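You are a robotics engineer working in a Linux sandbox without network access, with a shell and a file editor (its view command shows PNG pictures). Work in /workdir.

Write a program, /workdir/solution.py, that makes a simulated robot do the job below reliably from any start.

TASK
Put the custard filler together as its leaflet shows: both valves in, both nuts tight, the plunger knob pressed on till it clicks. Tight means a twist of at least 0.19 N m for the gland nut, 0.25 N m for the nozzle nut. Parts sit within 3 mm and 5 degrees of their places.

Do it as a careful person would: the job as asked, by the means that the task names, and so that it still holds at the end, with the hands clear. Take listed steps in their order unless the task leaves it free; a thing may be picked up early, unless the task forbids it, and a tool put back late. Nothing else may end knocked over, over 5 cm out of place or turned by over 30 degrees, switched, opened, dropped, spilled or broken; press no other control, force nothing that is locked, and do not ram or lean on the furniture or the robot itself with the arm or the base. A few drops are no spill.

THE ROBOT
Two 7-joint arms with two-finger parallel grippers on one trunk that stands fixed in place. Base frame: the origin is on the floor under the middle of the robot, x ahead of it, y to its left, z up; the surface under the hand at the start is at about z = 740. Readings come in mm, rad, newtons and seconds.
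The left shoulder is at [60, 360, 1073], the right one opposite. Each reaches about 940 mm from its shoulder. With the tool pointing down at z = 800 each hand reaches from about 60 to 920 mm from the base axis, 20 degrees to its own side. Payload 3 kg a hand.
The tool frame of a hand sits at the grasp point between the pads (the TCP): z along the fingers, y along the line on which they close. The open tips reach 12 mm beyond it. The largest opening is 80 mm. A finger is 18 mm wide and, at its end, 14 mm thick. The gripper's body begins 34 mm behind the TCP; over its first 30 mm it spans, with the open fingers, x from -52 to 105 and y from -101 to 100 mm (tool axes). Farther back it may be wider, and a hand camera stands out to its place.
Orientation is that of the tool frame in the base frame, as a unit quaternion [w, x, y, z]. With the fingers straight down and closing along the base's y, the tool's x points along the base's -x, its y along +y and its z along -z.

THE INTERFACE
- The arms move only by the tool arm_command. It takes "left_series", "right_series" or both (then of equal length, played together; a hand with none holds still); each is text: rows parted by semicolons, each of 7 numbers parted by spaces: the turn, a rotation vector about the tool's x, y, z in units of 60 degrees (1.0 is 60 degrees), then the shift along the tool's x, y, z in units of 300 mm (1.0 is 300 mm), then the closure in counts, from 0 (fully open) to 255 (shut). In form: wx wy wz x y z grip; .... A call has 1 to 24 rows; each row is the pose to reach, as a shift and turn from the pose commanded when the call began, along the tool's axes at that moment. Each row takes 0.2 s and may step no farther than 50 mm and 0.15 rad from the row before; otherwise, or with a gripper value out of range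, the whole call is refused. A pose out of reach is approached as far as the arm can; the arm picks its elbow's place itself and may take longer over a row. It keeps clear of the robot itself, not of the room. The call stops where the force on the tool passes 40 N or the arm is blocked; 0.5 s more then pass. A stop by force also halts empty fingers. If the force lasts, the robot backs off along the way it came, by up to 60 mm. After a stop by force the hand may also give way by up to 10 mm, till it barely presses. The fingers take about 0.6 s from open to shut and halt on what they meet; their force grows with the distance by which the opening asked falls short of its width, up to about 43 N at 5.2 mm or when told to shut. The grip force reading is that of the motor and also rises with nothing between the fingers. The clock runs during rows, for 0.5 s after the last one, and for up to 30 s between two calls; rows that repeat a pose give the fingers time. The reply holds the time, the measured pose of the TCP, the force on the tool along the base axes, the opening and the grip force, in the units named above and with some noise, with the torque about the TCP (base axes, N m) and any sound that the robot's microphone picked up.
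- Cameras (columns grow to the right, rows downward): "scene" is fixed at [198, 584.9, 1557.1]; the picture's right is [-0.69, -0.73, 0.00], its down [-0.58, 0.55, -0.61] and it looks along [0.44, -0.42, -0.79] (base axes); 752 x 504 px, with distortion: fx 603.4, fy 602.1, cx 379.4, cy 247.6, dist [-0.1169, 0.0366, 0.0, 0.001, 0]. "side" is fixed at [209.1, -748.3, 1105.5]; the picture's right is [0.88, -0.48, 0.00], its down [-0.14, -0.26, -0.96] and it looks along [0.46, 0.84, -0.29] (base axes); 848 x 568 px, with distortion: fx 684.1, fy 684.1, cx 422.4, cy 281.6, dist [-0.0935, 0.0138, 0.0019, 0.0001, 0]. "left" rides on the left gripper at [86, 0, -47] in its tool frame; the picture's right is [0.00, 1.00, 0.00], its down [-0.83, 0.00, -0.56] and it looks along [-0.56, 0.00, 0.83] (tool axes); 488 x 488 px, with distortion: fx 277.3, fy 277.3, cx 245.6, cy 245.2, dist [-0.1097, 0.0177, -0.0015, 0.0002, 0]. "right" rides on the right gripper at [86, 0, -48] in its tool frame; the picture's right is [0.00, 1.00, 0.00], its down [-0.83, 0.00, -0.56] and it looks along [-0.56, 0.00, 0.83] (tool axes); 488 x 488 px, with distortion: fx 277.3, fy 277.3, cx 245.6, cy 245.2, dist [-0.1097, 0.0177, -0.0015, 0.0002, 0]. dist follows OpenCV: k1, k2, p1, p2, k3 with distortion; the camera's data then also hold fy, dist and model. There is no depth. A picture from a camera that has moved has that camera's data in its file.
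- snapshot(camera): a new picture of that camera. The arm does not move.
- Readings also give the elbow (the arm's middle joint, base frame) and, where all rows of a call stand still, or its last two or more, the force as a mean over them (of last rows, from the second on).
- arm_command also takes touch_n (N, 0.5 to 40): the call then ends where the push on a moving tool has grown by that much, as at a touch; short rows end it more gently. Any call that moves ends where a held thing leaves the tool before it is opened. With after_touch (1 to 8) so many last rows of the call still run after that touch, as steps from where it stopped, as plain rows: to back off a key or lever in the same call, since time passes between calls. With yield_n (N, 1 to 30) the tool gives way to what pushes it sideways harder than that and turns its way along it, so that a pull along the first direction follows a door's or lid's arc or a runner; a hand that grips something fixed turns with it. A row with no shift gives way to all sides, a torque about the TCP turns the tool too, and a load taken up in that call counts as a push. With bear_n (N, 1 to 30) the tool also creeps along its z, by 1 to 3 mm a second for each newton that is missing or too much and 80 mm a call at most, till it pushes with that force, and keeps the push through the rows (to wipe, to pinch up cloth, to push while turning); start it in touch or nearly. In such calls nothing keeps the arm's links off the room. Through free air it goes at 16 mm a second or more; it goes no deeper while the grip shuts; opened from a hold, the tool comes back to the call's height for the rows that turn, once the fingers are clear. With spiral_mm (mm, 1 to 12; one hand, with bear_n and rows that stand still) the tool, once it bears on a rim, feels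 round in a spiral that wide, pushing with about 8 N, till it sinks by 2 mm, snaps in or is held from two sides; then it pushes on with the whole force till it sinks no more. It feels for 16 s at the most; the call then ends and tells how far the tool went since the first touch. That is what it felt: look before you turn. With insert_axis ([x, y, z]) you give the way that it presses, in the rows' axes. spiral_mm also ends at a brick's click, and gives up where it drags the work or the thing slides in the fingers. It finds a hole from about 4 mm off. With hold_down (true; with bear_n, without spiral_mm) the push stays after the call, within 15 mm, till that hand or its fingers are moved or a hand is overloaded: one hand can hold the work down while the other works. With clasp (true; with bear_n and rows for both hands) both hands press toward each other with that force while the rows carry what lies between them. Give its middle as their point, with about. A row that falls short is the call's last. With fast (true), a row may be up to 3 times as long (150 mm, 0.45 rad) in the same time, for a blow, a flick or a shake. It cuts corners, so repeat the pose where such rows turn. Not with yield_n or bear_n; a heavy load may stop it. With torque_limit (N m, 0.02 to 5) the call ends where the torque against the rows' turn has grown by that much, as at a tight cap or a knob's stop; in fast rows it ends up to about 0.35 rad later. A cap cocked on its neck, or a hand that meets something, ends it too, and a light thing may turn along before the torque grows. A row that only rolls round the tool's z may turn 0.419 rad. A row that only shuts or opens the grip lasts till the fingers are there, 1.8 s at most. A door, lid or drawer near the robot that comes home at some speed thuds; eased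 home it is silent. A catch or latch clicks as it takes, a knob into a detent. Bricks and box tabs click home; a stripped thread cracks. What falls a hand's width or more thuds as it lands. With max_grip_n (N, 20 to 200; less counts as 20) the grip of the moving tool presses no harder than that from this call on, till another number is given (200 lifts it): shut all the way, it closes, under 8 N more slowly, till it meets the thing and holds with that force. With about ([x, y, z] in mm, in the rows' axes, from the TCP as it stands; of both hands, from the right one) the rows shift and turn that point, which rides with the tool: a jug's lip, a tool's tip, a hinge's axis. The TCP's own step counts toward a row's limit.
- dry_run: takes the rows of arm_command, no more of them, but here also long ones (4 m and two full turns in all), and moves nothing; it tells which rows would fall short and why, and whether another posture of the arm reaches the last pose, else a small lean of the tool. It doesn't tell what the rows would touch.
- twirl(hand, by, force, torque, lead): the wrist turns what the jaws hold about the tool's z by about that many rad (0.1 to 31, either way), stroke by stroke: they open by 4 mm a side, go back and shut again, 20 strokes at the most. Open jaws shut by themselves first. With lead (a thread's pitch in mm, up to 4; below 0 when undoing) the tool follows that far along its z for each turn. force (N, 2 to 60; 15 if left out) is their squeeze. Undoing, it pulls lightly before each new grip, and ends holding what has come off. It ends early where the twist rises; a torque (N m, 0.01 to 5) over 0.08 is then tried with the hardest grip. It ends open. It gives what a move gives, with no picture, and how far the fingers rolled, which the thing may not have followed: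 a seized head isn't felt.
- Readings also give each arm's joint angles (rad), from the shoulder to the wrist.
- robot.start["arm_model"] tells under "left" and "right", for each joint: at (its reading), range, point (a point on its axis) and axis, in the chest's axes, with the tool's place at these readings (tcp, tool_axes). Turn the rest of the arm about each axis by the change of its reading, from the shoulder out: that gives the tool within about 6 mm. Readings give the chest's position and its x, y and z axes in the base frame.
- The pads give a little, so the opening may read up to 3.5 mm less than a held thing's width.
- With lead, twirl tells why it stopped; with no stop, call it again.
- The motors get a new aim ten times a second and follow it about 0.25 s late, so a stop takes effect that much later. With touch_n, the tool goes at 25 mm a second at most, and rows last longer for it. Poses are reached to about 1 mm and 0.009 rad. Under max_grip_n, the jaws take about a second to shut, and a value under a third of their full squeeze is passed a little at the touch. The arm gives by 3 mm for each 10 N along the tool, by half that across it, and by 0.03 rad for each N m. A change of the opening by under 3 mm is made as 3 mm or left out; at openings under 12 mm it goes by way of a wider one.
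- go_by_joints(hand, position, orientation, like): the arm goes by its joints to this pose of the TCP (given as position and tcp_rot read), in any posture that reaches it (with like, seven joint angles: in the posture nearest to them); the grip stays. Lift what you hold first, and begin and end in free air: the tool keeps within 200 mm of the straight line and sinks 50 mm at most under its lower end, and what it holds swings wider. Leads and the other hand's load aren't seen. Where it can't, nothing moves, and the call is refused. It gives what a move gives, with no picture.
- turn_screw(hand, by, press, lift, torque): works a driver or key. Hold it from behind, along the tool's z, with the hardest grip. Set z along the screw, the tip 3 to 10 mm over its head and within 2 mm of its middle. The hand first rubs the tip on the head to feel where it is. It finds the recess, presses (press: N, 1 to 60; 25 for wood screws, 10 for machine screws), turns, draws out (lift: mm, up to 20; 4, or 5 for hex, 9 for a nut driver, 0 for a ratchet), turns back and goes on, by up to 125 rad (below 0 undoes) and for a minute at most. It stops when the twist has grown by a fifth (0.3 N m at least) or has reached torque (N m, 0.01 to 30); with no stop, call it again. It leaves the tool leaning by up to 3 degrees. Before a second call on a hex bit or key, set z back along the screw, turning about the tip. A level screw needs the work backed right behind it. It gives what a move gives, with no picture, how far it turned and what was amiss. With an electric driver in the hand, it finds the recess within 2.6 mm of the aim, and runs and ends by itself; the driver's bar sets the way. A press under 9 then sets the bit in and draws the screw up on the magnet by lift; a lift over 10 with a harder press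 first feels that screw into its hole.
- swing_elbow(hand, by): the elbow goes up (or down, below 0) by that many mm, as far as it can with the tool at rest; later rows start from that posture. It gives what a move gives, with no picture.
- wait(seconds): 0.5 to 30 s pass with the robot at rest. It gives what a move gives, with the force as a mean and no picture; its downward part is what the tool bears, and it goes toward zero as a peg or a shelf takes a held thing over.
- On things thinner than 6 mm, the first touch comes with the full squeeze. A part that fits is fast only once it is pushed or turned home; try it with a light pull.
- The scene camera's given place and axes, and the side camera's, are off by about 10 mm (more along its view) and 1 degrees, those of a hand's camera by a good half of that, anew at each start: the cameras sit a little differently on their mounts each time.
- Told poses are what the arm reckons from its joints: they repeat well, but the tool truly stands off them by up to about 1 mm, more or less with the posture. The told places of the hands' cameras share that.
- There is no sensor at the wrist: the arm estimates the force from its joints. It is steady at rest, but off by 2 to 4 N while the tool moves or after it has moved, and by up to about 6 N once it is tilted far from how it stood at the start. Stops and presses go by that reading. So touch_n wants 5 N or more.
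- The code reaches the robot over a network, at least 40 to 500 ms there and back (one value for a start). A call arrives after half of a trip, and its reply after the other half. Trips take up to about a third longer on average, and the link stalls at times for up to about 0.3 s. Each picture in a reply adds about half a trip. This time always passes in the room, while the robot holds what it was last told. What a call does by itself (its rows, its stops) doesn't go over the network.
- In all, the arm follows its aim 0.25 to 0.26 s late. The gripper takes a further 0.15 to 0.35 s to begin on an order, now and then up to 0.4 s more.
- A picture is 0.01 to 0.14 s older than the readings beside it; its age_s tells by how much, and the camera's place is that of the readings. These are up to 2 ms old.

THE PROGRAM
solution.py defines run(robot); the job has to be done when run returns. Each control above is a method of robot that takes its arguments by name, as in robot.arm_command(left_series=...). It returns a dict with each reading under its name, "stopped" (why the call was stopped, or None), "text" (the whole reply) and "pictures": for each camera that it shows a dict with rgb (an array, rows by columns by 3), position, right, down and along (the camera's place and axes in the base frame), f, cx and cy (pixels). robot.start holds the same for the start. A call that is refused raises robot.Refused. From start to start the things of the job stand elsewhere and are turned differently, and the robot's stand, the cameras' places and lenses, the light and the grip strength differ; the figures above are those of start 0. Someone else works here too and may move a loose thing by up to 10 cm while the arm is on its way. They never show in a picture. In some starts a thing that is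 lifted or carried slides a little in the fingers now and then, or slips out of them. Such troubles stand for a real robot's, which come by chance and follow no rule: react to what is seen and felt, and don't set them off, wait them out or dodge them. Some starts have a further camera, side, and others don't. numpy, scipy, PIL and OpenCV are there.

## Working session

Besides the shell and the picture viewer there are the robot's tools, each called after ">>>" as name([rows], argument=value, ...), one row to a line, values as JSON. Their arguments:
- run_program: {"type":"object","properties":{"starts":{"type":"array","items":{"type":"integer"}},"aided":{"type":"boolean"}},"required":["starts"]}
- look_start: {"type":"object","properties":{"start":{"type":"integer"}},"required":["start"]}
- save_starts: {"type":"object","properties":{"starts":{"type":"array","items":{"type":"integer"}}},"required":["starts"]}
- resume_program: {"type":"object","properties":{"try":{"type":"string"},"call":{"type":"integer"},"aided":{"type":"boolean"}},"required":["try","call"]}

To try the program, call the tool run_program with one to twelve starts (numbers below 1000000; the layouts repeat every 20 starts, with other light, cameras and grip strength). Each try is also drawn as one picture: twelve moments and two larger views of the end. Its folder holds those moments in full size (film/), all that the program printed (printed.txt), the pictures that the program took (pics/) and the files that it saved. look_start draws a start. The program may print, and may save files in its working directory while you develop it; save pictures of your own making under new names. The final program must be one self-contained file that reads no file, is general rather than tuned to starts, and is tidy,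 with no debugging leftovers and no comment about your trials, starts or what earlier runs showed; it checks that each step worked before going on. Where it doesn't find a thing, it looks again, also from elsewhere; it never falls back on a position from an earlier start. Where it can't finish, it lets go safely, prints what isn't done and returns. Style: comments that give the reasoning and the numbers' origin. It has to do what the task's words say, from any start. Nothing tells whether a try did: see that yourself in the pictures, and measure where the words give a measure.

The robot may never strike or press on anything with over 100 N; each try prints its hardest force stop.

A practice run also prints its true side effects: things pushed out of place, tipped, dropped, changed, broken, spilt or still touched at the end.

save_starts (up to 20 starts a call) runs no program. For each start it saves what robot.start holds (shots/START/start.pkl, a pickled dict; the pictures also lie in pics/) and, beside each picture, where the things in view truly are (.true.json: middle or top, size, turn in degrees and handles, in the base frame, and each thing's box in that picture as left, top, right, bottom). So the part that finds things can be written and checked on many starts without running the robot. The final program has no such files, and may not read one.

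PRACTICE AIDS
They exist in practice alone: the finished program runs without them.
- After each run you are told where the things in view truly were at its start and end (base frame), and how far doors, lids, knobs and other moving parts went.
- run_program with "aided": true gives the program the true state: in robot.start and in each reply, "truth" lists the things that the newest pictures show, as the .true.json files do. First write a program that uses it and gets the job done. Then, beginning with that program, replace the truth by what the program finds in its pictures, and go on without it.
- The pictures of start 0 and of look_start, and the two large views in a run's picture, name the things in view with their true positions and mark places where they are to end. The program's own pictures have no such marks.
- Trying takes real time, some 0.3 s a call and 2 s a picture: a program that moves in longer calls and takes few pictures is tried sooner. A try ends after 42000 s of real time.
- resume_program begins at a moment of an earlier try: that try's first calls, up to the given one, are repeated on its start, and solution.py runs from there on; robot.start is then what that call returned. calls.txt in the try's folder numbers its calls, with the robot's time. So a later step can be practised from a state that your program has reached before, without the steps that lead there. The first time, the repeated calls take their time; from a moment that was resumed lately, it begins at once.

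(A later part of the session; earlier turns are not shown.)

```bash
cd /workdir && ls && wc -l src/*.py && cat mk.sh && cat src/10_geometry.py src/20_shapes.py
```

```text
brief.py
data
dev
mk.sh
pics
runs
shots
solution.py
src
src_025
src_027
start0
summ.py
   75 src/10_geometry.py
  167 src/20_shapes.py
  227 src/30_vision.py
  242 src/35_search.py
  225 src/40_arm.py
  117 src/50_scene.py
  157 src/55_plan.py
  561 src/60_job.py
 1771 total
#!/bin/sh
cd /workdir; cat src/*.py dev/debug.py $@ > solution.py
import collections
import contextlib
import functools
import itertools
import math

import cv2
import numpy as np
from scipy.spatial import cKDTree
from scipy.spatial.transform import Rotation

# Lengths are in mm, forces in N and angles in rad. A pose is a 4 x 4 matrix.
DEG = math.pi / 180
UP = np.array([0.0, 0.0, 1.0])
TABLE = 740.0
FINGERS_DOWN = np.diag([-1.0, 1.0, -1.0])


def unit(v):
    v = np.asarray(v, float)
    return v / np.maximum(np.linalg.norm(v, axis=-1, keepdims=True), 1e-12)


def ramp(value, low, high):
    return np.clip((value - low) / (high - low), 0, 1)


def turn(rotvec):
    return Rotation.from_rotvec(np.asarray(rotvec, float)).as_matrix()


def rotvec(matrix):
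    return Rotation.from_matrix(matrix).as_rotvec()


def pose(place=(0, 0, 0), axes=np.eye(3)):
    out = np.eye(4)
    out[:3, :3], out[:3, 3] = axes, place
    return out


def inverse(frame):
    return pose(-frame[:3, 3] @ frame[:3, :3], frame[:3, :3].T)


def carry(frame, points):
    """Points given in a frame, as seen from outside it."""
    return np.asarray(points, float) @ frame[:3, :3].T + frame[:3, 3]


def within(frame, points):
    """Points given outside a frame, as seen from inside it."""
    return (np.asarray(points, float) - frame[:3, 3]) @ frame[:3, :3]


def shifted(frame, by):
    return pose(by) @ frame


def spun(frame, centre, angle):
    """The frame turned about the vertical through centre."""
    return pose(centre, turn(UP * angle)) @ pose(-np.asarray(centre)) @ frame


def tool_axes(heading, pitch=0.0, roll=0.0):
    """Heading is the way the hand's camera looks; pitch > 0 swings the fingers that way."""
    return Rotation.from_euler("ZYX", [heading, -pitch, roll]).as_matrix() @ FINGERS_DOWN


def tool_angles(frame):
    return Rotation.from_matrix(frame[..., :3, :3] @ FINGERS_DOWN).as_euler("ZYX") * [1, -1, 1]


def wrap(angle):
    return (angle + math.pi) % (2 * math.pi) - math.pi


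# ---------------------------------------------------------------- shapes

def box(x, y, z):
    return np.array([x, y, z], float).T


def box_blocks(bounds, points, eye):
    """Which points the box (lowest and highest corner) hides from the eye."""
    with np.errstate(divide="ignore", invalid="ignore"):
        along = (bounds[:, None] - points) / (eye - points)
    near, far = along.min(0).max(1), along.max(0).min(1)
    return (near < far) & (far > 0) & (near < 1)


class Piece:
    """A profile of (radius, height) points, swept round an upright axis or round a rectangle.

    The profile runs outward along the underside, up the outside and inward over the top. A point
    may name the paint that holds from there on.
    """

    def __init__(self, *profile, at=(0, 0), core=(0, 0)):
        self.profile = np.array([p[:2] for p in profile], float)
        self.at, self.core = np.r_[at, 0.0], np.r_[core, 0.0]
        self.round = not self.core.any()
        paints = list(itertools.accumulate((p[2:] for p in profile), lambda old, new: new or old))
        steps = np.diff(self.profile, axis=0)
        self.lengths = np.linalg.norm(steps, axis=1)
        self.normals = unit(steps)[:, ::-1] * [1, -1]
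        bends = wrap(np.diff(np.arctan2(steps[:, 1], steps[:, 0])))
        rings, skin, self.paints = [], [], []
        for k, bend in enumerate(bends):
            places, out = self.ring(*self.profile[k + 1])
            faces = [out * n[0] + UP * n[1] for n in self.normals[k:k + 2]]
            # A change of paint always shows as a line; a sharp corner does in most light.
            line = 1.0 if paints[k] != paints[k + 1] else 0.5 * (bend > 40 * DEG)
            rings.append(np.c_[places, np.cross(UP, out), faces[0], faces[1], np.tile([bend > 0, line], (len(out), 1))])
        for k, normal in enumerate(self.normals):
            for share in np.linspace(0, 1, 2 * math.ceil(self.lengths[k] / 5) + 1)[1::2]:
                places, out = self.ring(*(self.profile[k] + share * steps[k]), spacing=4)
                skin.append(np.c_[places, out * normal[0] + UP * normal[1]])
                self.paints += [paints[k][0]] * len(out)
        for x, y in itertools.product(*(np.arange(-half, half, 10) + 5 for half in core)):
            skin.append(np.r_[self.at + (x, y, self.profile[-1, 1]), UP])
            self.paints.append(paints[-1][0])
        self.rings, self.skin = np.vstack(rings), np.vstack(skin)

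    def ring(self, radius, height, spacing=2.0):
        """Points round the piece at one point of its profile, and the way outward at each."""
        count = 4 * max(3, math.ceil(radius * math.pi / 2 / spacing))
        angles = (np.arange(count) + 0.5) * 2 * math.pi / count
        out = np.c_[np.cos(angles), np.sin(angles), 0 * angles]
        cores = np.sign(out) * self.core
        for axis, side in itertools.product((0, 1), (-1, 1)):
            run = np.arange(-self.core[1 - axis], self.core[1 - axis], 2 * spacing)[1:, None]
            way = side * np.eye(3)[axis]
            cores = np.vstack([cores, way * self.core + run * np.eye(3)[1 - axis]])
            out = np.vstack([out, way + 0 * run])
        return self.at + cores + radius * out + UP * height, out

    def edges(self, eye):
        """Rows of (point, tangent, outward normal, weight) for the edges that face the eye."""
        points, tangents, before, after = np.split(self.rings[:, :12], 4, axis=1)
        convex, line = self.rings[:, 12:].T
        seen = [((eye - points) * face).sum(1) > 0 for face in (before, after)]
        weights = np.where(seen[0] != seen[1], convex, line * seen[0])
        rows = [np.c_[points, tangents, unit(before + after), weights][weights > 0]]
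        if self.round:
            x, y, z = eye - self.at
            for k, ((nr, nz), length) in enumerate(zip(self.normals, self.lengths)):
                (r0, z0), (r1, z1) = self.profile[k:k + 2]
                grazing = nr * r0 + nz * (z0 - z), nr * math.hypot(x, y)
                if length < 2 or abs(grazing[0]) >= grazing[1]:
                    continue
                share = np.linspace(0, 1, 2 * int(length / 2) + 1)[1::2, None]
                for side in (-1, 1):
                    angle = math.atan2(y, x) + side * math.acos(grazing[0] / grazing[1])
                    out = np.array([math.cos(angle), math.sin(angle), 0])
                    step = out * (r1 - r0) + UP * (z1 - z0)
                    start = np.r_[self.at + out * r0 + UP * z0, step / length, out * nr + UP * nz, 1]
                    rows.append(start + share * np.r_[step, np.zeros(7)])
        return np.vstack(rows)

    def blocks(self, points, eye):
        """Which points this piece hides from the eye."""
        points, eye = points - self.at, eye - self.at
        radius, height = self.profile.T
        if not self.round:
            half = self.core[:2] + 0.7 * radius.max() - 0.5  # a box just inside the round corners
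            bounds = np.array([[*-half, height.min()], [*half, height.max() - 0.5]])
            return box_blocks(bounds, points, eye)
        # Each stretch of the profile is a cone: solve where the line of sight cuts it.
        way = eye - points
        rise = np.where(np.abs(np.diff(height)) < 0.01, 0.01, np.diff(height))
        slope = np.diff(radius) / rise
        r, dr = radius[:-1] + slope * (points[:, 2:] - height[:-1]), slope * way[:, 2:]
        a = (way[:, :2] ** 2).sum(1, keepdims=True) - dr * dr + 1e-9
        b = (points[:, :2] * way[:, :2]).sum(1, keepdims=True) - r * dr
        square = b * b - a * ((points[:, :2] ** 2).sum(1, keepdims=True) - r * r)
        along = (-b + np.sqrt(np.abs(square)) * np.array([-1, 1])[:, None, None]) / a
        share = (points[:, 2:] + along * way[:, 2:] - height[:-1]) / rise
        return ((square > 0) & (along > 0) & (along < 1) & (share >= 0) & (share <= 1)).any((0, 2))


class Shape:
    """A rigid thing made of pieces, with its origin under its middle and z up."""

    def __init__(self, name, *pieces):
        self.name, self.pieces = name, pieces
        self.skin = np.vstack([p.skin for p in pieces])
        self.paints = np.concatenate([p.paints for p in pieces])
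        self.profile = pieces[0].profile
        self.hull = np.vstack([p.rings[:, :3] for p in pieces] + [self.skin[:, :3]])
        self.cloud = self.hull[np.unique(self.hull // 3, axis=0, return_index=True)[1]]  # thinned to 3 mm
        self.height = self.hull[:, 2].max()
        self.middle = UP * self.height / 2
        self.thickest = UP * self.profile[self.profile[:, 0] > 0.95 * self.profile[:, 0].max(), 1].mean()
        self.size = np.linalg.norm(self.hull - self.middle, axis=1).max()

    def blocks(self, points, eye):
        return np.any([p.blocks(points, eye) for p in self.pieces], axis=0)

    def edges(self, eye):
        rows = np.vstack([p.edges(eye) for p in self.pieces])
        return rows[~self.blocks(rows[:, :3] + 0.15 * rows[:, 6:9], eye)]


def port(x, top):
    return Piece((0, 48.3, "steel"), (18, 48.3), (18, top), (14.8, top), (14.0, top - 3.5, "bore"), (13.7, 48.5),
                 (4.4, 48.5, "black"), (0, 48.5), at=(x, 0))


BASE = Shape(
    "base",
    Piece((0, 0, "green"), (16.5, 0), (21.4, 9.8), (21.4, 16.5), (20.2, 19.9), (17.4, 21), (0, 21), core=(100.5, 37)),
    Piece((0, 21, "red"), (0.3, 21), (0.3, 21.1), (0, 21.1), at=(0, -44), core=(29.2, 7.5)),
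    Piece((0, 21, "steel"), (1, 21), (1, 48), (0, 48.3), core=(107.2, 25.2)),
    port(-82, 70), port(0, 113), port(82, 70))
VALVE = Shape("valve", Piece(
    (0, 0, "red"), (9.9, 0), (12.35, 2.5), (12.35, 6.8), (5.75, 8.6), (5.75, 32.8), (4.8, 33.8), (0, 33.8)))
NOZZLE = Shape("nozzle", Piece(
    (0, 0, "steel"), (11.5, 0), (12, 6.8), (17.5, 6.8), (17.5, 9.4), (11.7, 9.4), (11.7, 25), (9.9, 32), (4.3, 48),
    (2.9, 77.8), (1.8, 77.8, "black"), (0, 77.8)))
NOZZLE_NUT = Shape("nozzle nut", Piece(
    (12.3, 14, "blue"), (19, 14), (19, 0), (23.2, 0), (23.2, 16.7), (12.3, 16.7), (12.3, 14), (13, 14)))
PLUNGER = Shape("plunger", Piece(
    (0, 0, "white"), (11, 0), (12.9, 3), (12.9, 8.2, "black"), (12.9, 11.9, "white"), (12.9, 18.3),
    (5.85, 18.3, "steel"), (5.85, 99), (4.9, 99.9), (0, 99.9)))
GLAND_NUT = Shape("gland nut", Piece(
    (6.3, 14, "black"), (19, 14), (19, 0), (23.3, 0), (23.3, 17), (6.3, 17), (6.3, 14), (7, 14)))
COLLAR = Shape("collar", Piece(
    (6.3, 7.5, "yellow"), (6.3, 1.3), (7.3, 0), (12.2, 0), (12.2, 14.9), (7.3, 14.9), (6.3, 13.6), (6.3, 7.5)))
KNOB = Shape("knob", Piece(
    (0, 0, "red"), (11.25, 0), (11.25, 13), (20.4, 16.5), (21.9, 21), (21.9, 25), (20.5, 29), (13.6, 32), (0, 33)))
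HOPPER = Shape("hopper", Piece(
    (0, 0, "white"), (23.4, 0), (23.4, 18.9), (28.9, 32.8), (28.9, 132), (26.1, 132, "bore"), (26.1, 35), (0, 30)))
LID = Shape("lid", Piece(
    (0, 0, "green"), (23, 0), (23.5, 7.6), (29.45, 7.6), (29.45, 10.2), (27.5, 11), (9.65, 11), (9.65, 27.6),
    (8.5, 28.5), (0, 28.5)))
BOARD = Shape("board", Piece((0, 0, "wood"), (12, 0), (12, 10), (0, 10), core=(128, 128)))
BOARD_HALF = 140
TALL_RING = Shape("ring", Piece((14, 0, "wood"), (22, 0), (22, 20), (14, 20), (14, 0)))
LOW_RING = Shape("ring", Piece((14, 0, "wood"), (21, 0), (21, 5), (14, 5), (14, 0)))
LEAFLET = Shape("leaflet", Piece((0, 0, "white"), (1, 0), (1, 2), (0, 2), at=(0, 148.5), core=(209, 147.5)))
LEAFLET_LEAN = 62 * DEG
```

```bash
cd /workdir && cat src/30_vision.py src/35_search.py
```

```text
# ---------------------------------------------------------------- pictures

def hand_boxes(width, margin=0.0):
    """The gripper as boxes in its tool frame, from its description and from pictures of it."""
    fingers = [box((-half, half), sorted(side * (width / 2 + np.array([0, thick]))), z) for side in (-1, 1)
               for half, thick, z in ((9, 14.5, (-9, 12.1)), (10.5, 20, (-20, -9)), (10.5, 26, (-35, -20)))]
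    body = [box((-17.8, 17.8), (-101, 101), (-100, -34.4)),  # palm
            box((-52.3, -18), (-19, 19), (-100, -44)),  # connector
            box((73, 110), (-19, 19), (-85, -45)),  # camera
            box((18, 85), (-15, 15), (-105, -70)),  # its stalk
            box((-32, 32), (-104, 110), (-120, -80)),  # flange and cable
            box((-47, 47), (-100, 0), (-147, -103))]  # handle on the wrist
    return np.array(fingers + [bounds + [[-margin], [margin]] for bounds in body])


def corners(boxes, count=2):
    """The corners of some boxes, or a lattice of count points a side in each."""
    low, high = np.reshape(boxes, (-1, 2, 1, 3)).swapaxes(0, 1)
    return (low + (high - low) * np.indices([count] * 3).reshape(3, -1).T / (count - 1)).reshape(-1, 3)


class Camera:
    """How a hand's camera truly sits on its mount, as a correction to its told pose."""

    def __init__(self):
        self.mount = np.eye(4)


class View:
    def __init__(self, camera, picture, tool, width):
        self.camera, self.tool, self.width = camera, tool, width
        axes = Rotation.from_matrix(np.column_stack([picture[k] for k in ("right", "down", "along")]))
        self.told = pose(picture["position"], axes.as_matrix())
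        self.focal = np.array([picture["f"], picture.get("fy", picture["f"])])
        self.centre = np.array([picture["cx"], picture["cy"]])
        self.lens = picture.get("dist", [0] * 5)
        self.rgb = np.asarray(picture["rgb"])
        self.image = cv2.GaussianBlur(self.rgb.astype(np.float32), (0, 0), 0.7)
        self.fingers = hand_boxes(width)[:7]  # with the palm
        self.planes = {}

    @property
    def pose(self):
        return self.told @ self.camera.mount

    @property
    def eye(self):
        return self.pose[:3, 3]

    def paints(self):
        """For each paint a picture of how well the pixels match it.

        Colours are logarithms of ratios, measured from the wood in the same picture, which takes
        out cast and exposure. As (red/green, blue/green), grey then lies at (-0.25, 0.33), green at
        (-0.63, 0.25), blue at (-0.6, 0.73), red at (0.65, 0.15) and yellow at (0, -0.6).
        """
        logs = np.log(self.image + 4)
        colour = np.dstack([logs[..., 0] - logs[..., 1], logs[..., 2] - logs[..., 1], logs.mean(2)])
        a, b = colour[::4, ::4, 0], colour[::4, ::4, 1]
        wood = colour[::4, ::4][(a - b > 0.42) & (a > 0.1) & (a < 0.5) & (b < -0.15) & (b > -0.6)]
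        usual = np.tile(np.float32([0.28, -0.35, 4.4]), (200, 1))  # counts only where no wood shows
        a, b, light = cv2.split(colour - np.median(np.vstack([wood, usual]), axis=0))
        green = ramp(a, -0.36, -0.5) * ramp(b, 0.52, 0.42)
        blue = ramp(a, -0.3, -0.42) * ramp(b, 0.46, 0.6)
        pale = (1.9 * b - 1.5 * a) * (1 - green) * (1 - blue)  # 0 on wood, 1 on grey
        grey, wood = ramp(pale, 0.3, 0.65), ramp(np.hypot(a, b), 0.28, 0.14)
        paints = {"red": ramp(a, 0.2, 0.42) * ramp(b, -0.4, -0.2), "green": green, "blue": blue,
                  "yellow": ramp(b, -0.18, -0.36) * ramp(a, 0.3, 0.15), "steel": ramp(pale, 0.1, 0.55),
                  "white": grey * ramp(light, -0.5, 0.0), "black": grey * ramp(light, 0.1, -0.35), "bore": grey,
                  "wood": wood, "light wood": wood * ramp(light, -1, 1)}
        return {name: np.uint8(255 * picture + 0.5) for name, picture in paints.items()}

    def paint(self, name, pixels):
        return sample(self.paints[name], pixels) / np.float32(255)

    def grain(self):
        """Edge strength (0 to 1) with the edge's direction as a doubled angle, in two channels."""
        dx, dy = (cv2.Sobel(self.image, cv2.CV_32F, k, 1 - k, scale=1 / 8) for k in (1, 0))
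        field = np.dstack([(dx * dx - dy * dy).sum(2), (2 * dx * dy).sum(2)])
        field /= (self.image.mean(2, keepdims=True) + 20) / 100
        return field / (np.linalg.norm(field, axis=2, keepdims=True) + 6 ** 2)

    def soft_grain(self):
        return cv2.GaussianBlur(self.grain, (0, 0), 1.0)

    def clear(self):
        """A picture that is 0 on the hand itself and at the border, and 1 elsewhere."""
        mask = np.zeros(self.rgb.shape[:2], np.uint8)
        mask[3:-3, 3:-3] = 1
        for bounds in self.fingers:
            outline = self.project(carry(self.tool, corners(bounds, 5)))
            cv2.fillConvexPoly(mask, cv2.convexHull(outline.astype(np.int32)), 0)
        return cv2.erode(mask, np.ones((7, 7)))

    def project(self, points):
        local = within(self.pose, points)
        x, y = np.moveaxis(local[..., :2] / np.maximum(local[..., 2:], 1e-3), -1, 0).clip(-1.6, 1.6)
        k1, k2, p1, p2, k3 = self.lens
        r = x * x + y * y
        scale = 1 + r * (k1 + r * (k2 + r * k3))
        bent = x * scale + 2 * p1 * x * y + p2 * (r + 2 * x * x), y * scale + 2 * p2 * x * y + p1 * (r + 2 * y * y)
        return np.stack(bent, -1) * self.focal + self.centre

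    def slopes(self, points):
        """How the pixel of each point moves for each mm along the base's axes."""
        return (self.project(points[:, None] + 0.1 * np.eye(3)) - self.project(points)[:, None]) * 10

    def shows(self, points, others=()):
        """Which points lie in the picture, clear of the fingers and of the other things."""
        pixels = self.project(points)
        free = ((pixels > 4) & (pixels < np.array(self.rgb.shape[1::-1]) - 5)).all(1)
        local, eye = within(self.tool, points), within(self.tool, self.eye)
        for bounds in self.fingers:
            free &= ~box_blocks(bounds, local, eye)
        sight = unit(points - self.eye)
        for other in others:
            behind = free & (np.linalg.norm(np.cross(other.middle - self.eye, sight), axis=1) < other.shape.size)
            if behind.any():
                free[behind] = ~other.shape.blocks(within(other.pose, points[behind]), within(other.pose, self.eye))
        return free

    def share(self, thing, others=()):
        """How much of a thing's near side the picture shows."""
        skin = thing.shape.skin[::len(thing.shape.skin) // 250 + 1]
        spots, eye = skin[:, :3] + 0.3 * skin[:, 3:], within(thing.pose, self.eye)
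        near = ((unit(eye - spots) * skin[:, 3:]).sum(1) > 0.3) & ~thing.shape.blocks(spots, eye)
        return self.shows(carry(thing.pose, spots[near]), others).sum() / max(1, near.sum())

    def edges(self, thing, others=()):
        """A thing's edges as seen here: points, pixels, outward normals in the picture, weights."""
        rows = thing.shape.edges(within(thing.pose, self.eye))
        rows = rows[self.shows(carry(thing.pose, rows[:, :3] + 0.15 * rows[:, 6:9]), others)]
        points = carry(thing.pose, rows[:, :3])
        pixels = self.project(points)
        along, out = (self.project(carry(thing.pose, rows[:, :3] + 0.1 * rows[:, k:k + 3])) - pixels for k in (3, 6))
        normals = unit(along)[:, ::-1] * [1, -1]
        normals *= np.where((normals * out).sum(1) < 0, -1, 1)[:, None]
        length = np.linalg.norm(along, axis=1) * 10 * np.linalg.norm(points - self.eye, axis=1) / self.focal[0]
        return points, pixels, normals, rows[:, 9] * np.minimum(length, 1)

    def offsets(self, pixels, normals, reach):
        """How far along its normal the nearest strong edge lies from each pixel, and how sure that is."""
        steps = np.arange(-reach - 1, reach + 1.1, 0.5)
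        line = pixels[:, None] + normals[:, None] * steps[:, None]
        aside = normals[:, None, ::-1] * [1, -1]
        colours = sum(sample(self.image, line + k * aside, cv2.INTER_CUBIC) for k in (-1, 0, 1)) / 3
        slope = np.linalg.norm(colours[:, 2:] - colours[:, :-2], axis=2)
        slope /= np.sqrt(colours[:, 1:-1].mean(2) + 20) / 10  # edges in shadow count alike
        low, mid, high = slope[:, :-2], slope[:, 1:-1], slope[:, 2:]
        merit = ((mid >= low) & (mid > high)) * np.sqrt(mid) * np.exp(-0.5 * (steps[2:-2] / (0.8 * reach)) ** 2)
        best = np.arange(len(pixels)), merit.argmax(1)
        low, mid, high = low[best], mid[best], high[best]
        offsets = steps[2:-2][best[1]] + 0.25 * (low - high) / np.minimum(low - 2 * mid + high, -1e-6)
        sure = (merit[best] > 0) * np.clip((mid - 2.5) / 8, 0, 1)
        return np.where(sure > 0, offsets, 0), sure


def sample(image, pixels, method=cv2.INTER_LINEAR):
    return cv2.remap(image, pixels.astype(np.float32), None, method, borderMode=cv2.BORDER_REPLICATE)


class Thing:
    def __init__(self, shape, frame, match=0.0):
        self.shape, self.pose, self.match = shape, frame, match
        self.lost = False
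        self.confirmed = False  # it was thought lost, but turned up where it had been

    @property
    def middle(self):
        return carry(self.pose, self.shape.middle)

    @property
    def axis(self):
        return self.pose[:3, 2]

    @property
    def tilt(self):
        return math.acos(np.clip(self.axis[2], -1, 1))


FREE = (20, 20, 20, 1, 1, 1)
STANDING = (20, 20, 0.5, 0.002, 0.002, 1)


def refine(thing, views, others=(), slack=FREE, reaches=(3, 2, 2), axes=np.eye(3), pivot=None, cameras=()):
    """Move a thing until its edges lie on those in the pictures (robust Gauss-Newton).

    slack tells how far it is likely to be off, along and about the given axes through the pivot.
    The mounts of the given cameras are fitted along with it.
    """
    start = thing.pose
    pivot = thing.shape.middle if pivot is None else pivot
    # The mounts are off by about 6 mm and 0.6 degrees, says the robot's description.
    stiffness = 1 / np.r_[slack, np.tile([5, 5, 10, 0.01, 0.01, 0.01], len(cameras))] ** 2
    for reach in reaches:
        centre = carry(thing.pose, pivot)
        slopes, misses, weights = [np.zeros((0, len(stiffness)))], [[]], [[]]
        for view in views:
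            points, pixels, normals, weight = view.edges(thing, others)
            if len(points) < 5:
                continue
            miss, sure = view.offsets(pixels, normals, reach)
            pull = (view.slopes(points) * normals[:, None]).sum(2)
            slope = np.zeros((len(points), len(stiffness)))
            slope[:, :6] = np.c_[pull @ axes, np.cross(points - centre, pull) @ axes]
            if view.camera in cameras:
                k, own = 6 + 6 * cameras.index(view.camera), view.pose[:3, :3]
                slope[:, k:k + 6] = -np.c_[pull @ own, np.cross(points - view.eye, pull) @ own]
            slopes.append(slope), misses.append(miss), weights.append(weight * sure)
        slope, miss, weight = np.vstack(slopes), np.concatenate(misses), np.concatenate(weights)
        gone = np.r_[(centre - carry(start, pivot)) @ axes, rotvec(thing.pose[:3, :3] @ start[:3, :3].T) @ axes]
        for camera in cameras:
            gone = np.r_[gone, camera.mount[:3, 3], rotvec(camera.mount[:3, :3])]
        step = np.zeros(len(stiffness))
        for scale in (0.6, 0.4, 0.3, 0.25):
            trust = weight / (1 + ((miss - slope @ step) / (scale * reach)) ** 2)
            step = np.linalg.solve((slope.T * trust) @ slope + np.diag(stiffness),
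                                   slope.T @ (trust * miss) - stiffness * gone)
        thing.pose = pose(centre + axes @ step[:3], turn(axes @ step[3:6])) @ pose(-centre) @ thing.pose
        for camera, change in zip(cameras, step[6:].reshape(-1, 6)):
            camera.mount = camera.mount @ pose(change[:3], turn(change[3:]))


# ---------------------------------------------------------------- finding things

SURE = 0.58  # a likeness that a wrong guess does not reach
CELL = 4.0
PLAN = np.stack(np.meshgrid(np.arange(240, 1200, CELL), np.arange(-840, 840, CELL), 0, indexing="ij"), -1)[:, :, 0]


def disc(radius):
    return cv2.getStructuringElement(cv2.MORPH_ELLIPSE, (2 * round(radius / CELL) + 1,) * 2)


def plan_map(views, paint, height):
    """The views laid over each other on a level plane: how much of a paint shows at each place."""
    total, count = 0, np.float32(0.3)
    for view in views:
        key = height, view.camera.mount.tobytes()
        if key not in view.planes:
            view.planes[key] = view.project(PLAN + UP * (TABLE + height)).astype(np.float16)
        seen = sample(view.clear, view.planes[key])
        total, count = total + seen * view.paint(paint, view.planes[key]), count + seen
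    return total / count


def sweep(patches, span):
    """Match a pattern of (map, x range, y range, weight) patches at all places and headings.

    Returns the best match and its heading for each cell of the plan.
    """
    half = np.abs([patch[1:3] for patch in patches]).max() * 1.42 // CELL + 1
    cells = np.stack(np.mgrid[-half:half + 1, -half:half + 1], -1) * CELL
    headings = np.arange(0, span, 3 * DEG)
    layers = {id(patch[0]): patch[0] for patch in patches}
    matches = []
    for heading in headings:
        x, y = np.moveaxis(cells @ turn(UP * heading)[:2, :2], -1, 0)
        kernels = dict.fromkeys(layers, 0)
        for layer, (x0, x1), (y0, y1), weight in patches:
            inside = (x > x0) & (x < x1) & (y > y0) & (y < y1)
            kernels[id(layer)] += weight * inside / inside.sum()
        matches.append(sum(cv2.filter2D(layers[k], -1, kernels[k], borderType=cv2.BORDER_CONSTANT) for k in layers))
    return np.max(matches, axis=0), headings[np.argmax(matches, axis=0)]


def peaks(match, apart, count):
    """The cells of the highest peaks of a map, so many mm apart at least."""
    match = match.copy()
    for _ in range(count):
        cell = np.unravel_index(match.argmax(), match.shape)
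        yield cell
        match[np.linalg.norm(PLAN - PLAN[cell], axis=2) < apart] = -np.inf


def roundness(layer, size):
    """How far a map falls off to all sides of each cell, so that spots count and ridges do not."""
    smooth = cv2.GaussianBlur(layer, (0, 0), size)
    xx, xy, yy = (cv2.Sobel(smooth, -1, k, 2 - k, scale=size ** 2 / 4) for k in (2, 1, 0))
    return -(xx + yy) / 2 - np.hypot((xx - yy) / 2, xy)


def standing(shape, cell, headings):
    return Thing(shape, pose(PLAN[cell] + UP * TABLE, turn(UP * headings[cell])))


def likeness(thing, views, others=(), shifts=np.zeros((1, 3))):
    """How well the pictures show the thing, from 0 to 1, for each of some shifts of it.

    Half of it is edges where the shape has them, half the right paints, ending at its outline.
    """
    shape, total, count = thing.shape, np.zeros(len(shifts)), 0.3
    pick = slice(None, None, len(shape.skin) // 250 + 1)
    skin, paints = shape.skin[pick], shape.paints[pick]
    for view in views:
        def moved(points, pixels):
            return pixels[:, None] + shifts @ view.slopes(points)

        points, pixels, normals, weights = view.edges(thing, others)
        if len(points) < 15:
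            continue
        eye, local = within(thing.pose, view.eye), within(thing.pose, points)
        # An edge is part of the outline if the line of sight just outside it never meets the thing.
        slopes = view.slopes(points)
        outside = local + 0.5 * unit((slopes * normals[:, None]).sum(2)) @ thing.pose[:3, :3]
        outline = weights * ~(shape.blocks(outside, eye) | shape.blocks(outside, 2 * outside - eye))
        length = max(outline.sum(), 0.3 * weights.sum())
        at = moved(points, pixels)
        grain = sample(view.soft_grain if len(shifts) > 1 else view.grain, at)
        x, y = normals.T
        support = (x * x - y * y)[:, None] * grain[..., 0] + (2 * x * y)[:, None] * grain[..., 1]
        edges = 0.3 + (weights + outline) @ (support - 0.3) / (1.5 * length + 0.5 * weights.sum())
        spots = skin[:, :3] + 0.3 * skin[:, 3:]
        facing = (unit(eye - spots) * skin[:, 3:]).sum(1)
        facing[shape.blocks(spots, eye)] = 0
        spots = carry(thing.pose, spots)
        share = view.shows(spots[facing > 0.3], others).mean() if (facing > 0.3).any() else 0
        facing[~view.shows(spots, others)] = 0
        if (facing > 0.3).sum() < 3:
            continue
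        painted = 0
        for paint in np.unique(paints[facing > 0.3]):
            those = (paints == paint) & (facing > 0.3)
            painted += facing[those] @ view.paint(paint, moved(spots[those], view.project(spots[those])))
        beyond = view.paint(shape.paints[0], at + 3 * normals[:, None])
        painted = painted / facing[facing > 0.3].sum() - 0.5 * outline @ beyond / length
        total += share * (edges + painted) / 2
        count += share
    return total / count


def best_views(views, place, count, others=()):
    """The views that show a place largest and most freely."""
    around = place + corners(box(*[(-15, 15)] * 3))
    merits = [view.shows(around, others).mean() ** 2 / np.linalg.norm(view.eye - place) for view in views]
    return [views[k] for k in np.argsort(merits)[::-1][:count] if merits[k] > 0]


def rests(shape, place, tilt):
    """Poses of a part at rest on the table at one tilt, with its thickest part over a place."""
    count = max(1, round(math.sin(tilt * DEG) * max(12, 0.7 * shape.size)))
    for heading in np.arange(count) * 2 * math.pi / count:
        axes = turn(UP * heading) @ turn([0, tilt * DEG, 0])
        foot = place - axes @ shape.thickest
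        yield pose([foot[0], foot[1], TABLE - (shape.hull @ axes[2]).min()], axes)


def overlaps(thing, others):
    """Whether a guess stands inside something that is already known."""
    for other in others:
        if other.shape is LEAFLET:
            x, y, z = within(other.pose, carry(thing.pose, thing.shape.hull)).T
            inside = ((np.abs(x) < 212) & (z < -1)).mean() > 0.03
        else:
            gap = np.linalg.norm(other.shape.skin[:, :3] - within(other.pose, thing.middle), axis=1).min()
            inside = other.shape.paints[0] != "wood" and (gap < 4 or np.linalg.norm(other.middle - thing.middle) < 15)
        if inside:
            return True
    return False


def search(shape, views, others, area, levels):
    """Look for a part, standing or lying, within an area of the plan. Returns the best guess."""
    radius = shape.profile[:, 0].max()
    layers = [plan_map(views, shape.paints[0], level + 7) for level in (*levels, levels[-1] + 10)]
    if shape is HOPPER:  # from above, it shows mostly its dark inside
        layers.append((plan_map(views, "bore", levels[0] + 75) + plan_map(views, "bore", levels[0] + 135)) / 2)
    blobs = np.max([roundness(layer, 0.75 * radius / CELL) for layer in layers], axis=0) * area
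    for other in others:
        if other.shape is LEAFLET:
            x, y, z = np.moveaxis(within(other.pose, PLAN + UP * TABLE), -1, 0)
            blobs[(np.abs(x) < 235) & (z < 8)] = 0
        elif other.shape.paints[0] != "wood" and (other.shape is not BASE or max(levels) < 20):
            low = carry(other.pose, other.shape.hull)
            outline = (low[low[:, 2] < TABLE + 40, :2] - PLAN[0, 0, :2])[:, ::-1] / CELL
            if len(outline):
                cv2.fillConvexPoly(blobs, cv2.convexHull(outline.round().astype(np.int32)), 0)
    seeds = [PLAN[cell] for cell in peaks(blobs, 25, 20) if blobs[cell] > max(0.01, 0.15 * blobs.max())]
    steps = np.linspace(-1, 1, 11) * max(10, 0.7 * radius)
    shifts = np.array(list(itertools.product(steps, steps, levels)))
    best = Thing(shape, np.eye(4))
    for batch, tilt in itertools.product((seeds[:6], seeds[6:]), (0, *RESTING_TILTS[shape])):
        # The weaker seeds are tried only if the stronger ones have led to nothing convincing.
        if best.match > SURE and tilt == 0:
            break
        guesses = []
        for seed in batch:
            near = best_views(views, seed + UP * (TABLE + 20), 3, others)
            for frame in rests(shape, seed, tilt):
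                match = likeness(Thing(shape, frame), near, others, shifts)
                guesses.append((match.max(), shifted(frame, shifts[match.argmax()])))
        for _, frame in sorted(guesses, key=lambda guess: -guess[0])[:3]:
            thing = Thing(shape, frame)
            near = best_views(views, thing.middle, 6, others)
            refine(thing, near, others, (8, 8, 4, 0.2, 0.2, 0.2), (5, 4, 3, 3, 2, 2))
            thing.match = likeness(thing, near, others)[0]
            if thing.match > best.match and not overlaps(thing, others):
                best = thing
    return best


# Degrees from upright at which a part may rest: on its side, on its head, or against an edge.
RESTING_TILTS = {VALVE: (104,), NOZZLE: (102, 85), NOZZLE_NUT: (22, 90, 180), PLUNGER: (95, 80), COLLAR: (30, 90),
                 GLAND_NUT: (22, 90, 180), KNOB: (22, 63, 100, 140, 180), HOPPER: (90, 180), LID: (22, 139, 180)}
# The tilt of a part that lies on its side on level ground, from the slope of its outline.
LYING = {VALVE: 104, NOZZLE: 102, NOZZLE_NUT: 90, PLUNGER: 95, GLAND_NUT: 90, COLLAR: 90, KNOB: 62, HOPPER: 90, LID: 139}


def find_base(views, others=(), cameras=()):
    """The green plate beside the steel block gives the base's place, the red label its heading."""
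    green, red = (plan_map(views, paint, 21) for paint in ("green", "red"))
    match, headings = sweep([(green, (-115, 115), (34, 56), 1), (green, (-115, 115), (-56, -34), 1),
                             (green, (-135, 135), (64, 80), -1), (green, (-135, 135), (-80, -64), -1),
                             (green, (128, 144), (-56, 56), -0.5), (green, (-144, -128), (-56, 56), -0.5),
                             (red, (-28, 28), (-51, -37), 1)], 2 * math.pi)
    base = standing(BASE, next(peaks(match, 1, 1)), headings)
    refine(base, views, others, (20, 20, 2, 0.002, 0.002, 1), (14, 12, 10, 8, 6, 5, 4, 3, 2, 2), cameras=cameras)
    base.match = likeness(base, best_views(views, base.middle, 6), others)[0]
    return base


def find_leaflet(views, others):
    """The leaflet shows as a white strip, 420 mm long, that rises out of the wood."""
    white, wood = plan_map(views, "white", 3), plan_map(views, "wood", 3)
    match, headings = sweep([(white, (-205, 205), (2, 26), 1), (wood, (-205, 205), (-26, -4), 1),
                             (white, (-250, -218), (0, 20), -0.4), (white, (218, 250), (0, 20), -0.4)], 2 * math.pi)
    guesses = []
    for cell in peaks(match, 60, 6):
        leaflet = standing(LEAFLET, cell, headings)
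        leaflet.pose = leaflet.pose @ pose(axes=turn([LEAFLET_LEAN, 0, 0]))
        refine(leaflet, views, others, STANDING, (8, 5, 3, 2), pivot=np.zeros(3))
        leaflet.match = likeness(leaflet, views, others)[0]
        guesses.append(leaflet)
    return max(guesses, key=lambda thing: thing.match)


def find_boards(views, others):
    """The two boards are lighter than the table. Each has a ring, 70 to 75 mm off both middle lines."""
    wood = plan_map(views, "wood", 10)
    light = (2 * plan_map(views, "light wood", 10) - wood) / (wood + 0.05)
    patches = []
    for side, (near, far, weight) in itertools.product((-1, 1), ((124, 139, 1), (141, 154, -1))):
        band = sorted((side * near, side * far))
        patches += [(light, (-125, 125), band, weight), (light, band, (-125, 125), weight)]
    match, headings = sweep(patches, math.pi / 2)
    found = []
    for cell in peaks(match * (cv2.blur(wood, (65, 65)) > 0.6), 270, 2):
        board = standing(BOARD, cell, headings)
        near = best_views(views, board.middle, 6)
        refine(board, near, others, STANDING, (5, 3, 2))
        rings = [Thing(shape, board.pose @ pose(axes=turn(UP * quarter * math.pi / 2)) @ pose((x, 70, 10)))
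                 for shape, x in ((TALL_RING, 75), (LOW_RING, 70)) for quarter in range(4)]
        found += [board, max(rings, key=lambda ring: likeness(ring, near, others)[0])]
    return found


def find_table(views):
    """Two maps: where the table's top is, and where something larger than any part covers it."""
    wood = np.maximum(plan_map(views, "wood", 5), plan_map(views, "wood", 25))
    bare = cv2.morphologyEx(np.uint8(wood > 0.6), cv2.MORPH_OPEN, disc(12))
    outlines = cv2.findContours(bare, cv2.RETR_EXTERNAL, cv2.CHAIN_APPROX_SIMPLE)[0]
    top = cv2.fillConvexPoly(np.zeros_like(bare), cv2.convexHull(max(outlines, key=cv2.contourArea)), 1)
    return top, cv2.dilate(cv2.morphologyEx(np.uint8(wood < 0.4), cv2.MORPH_OPEN, disc(36)), disc(12))
```

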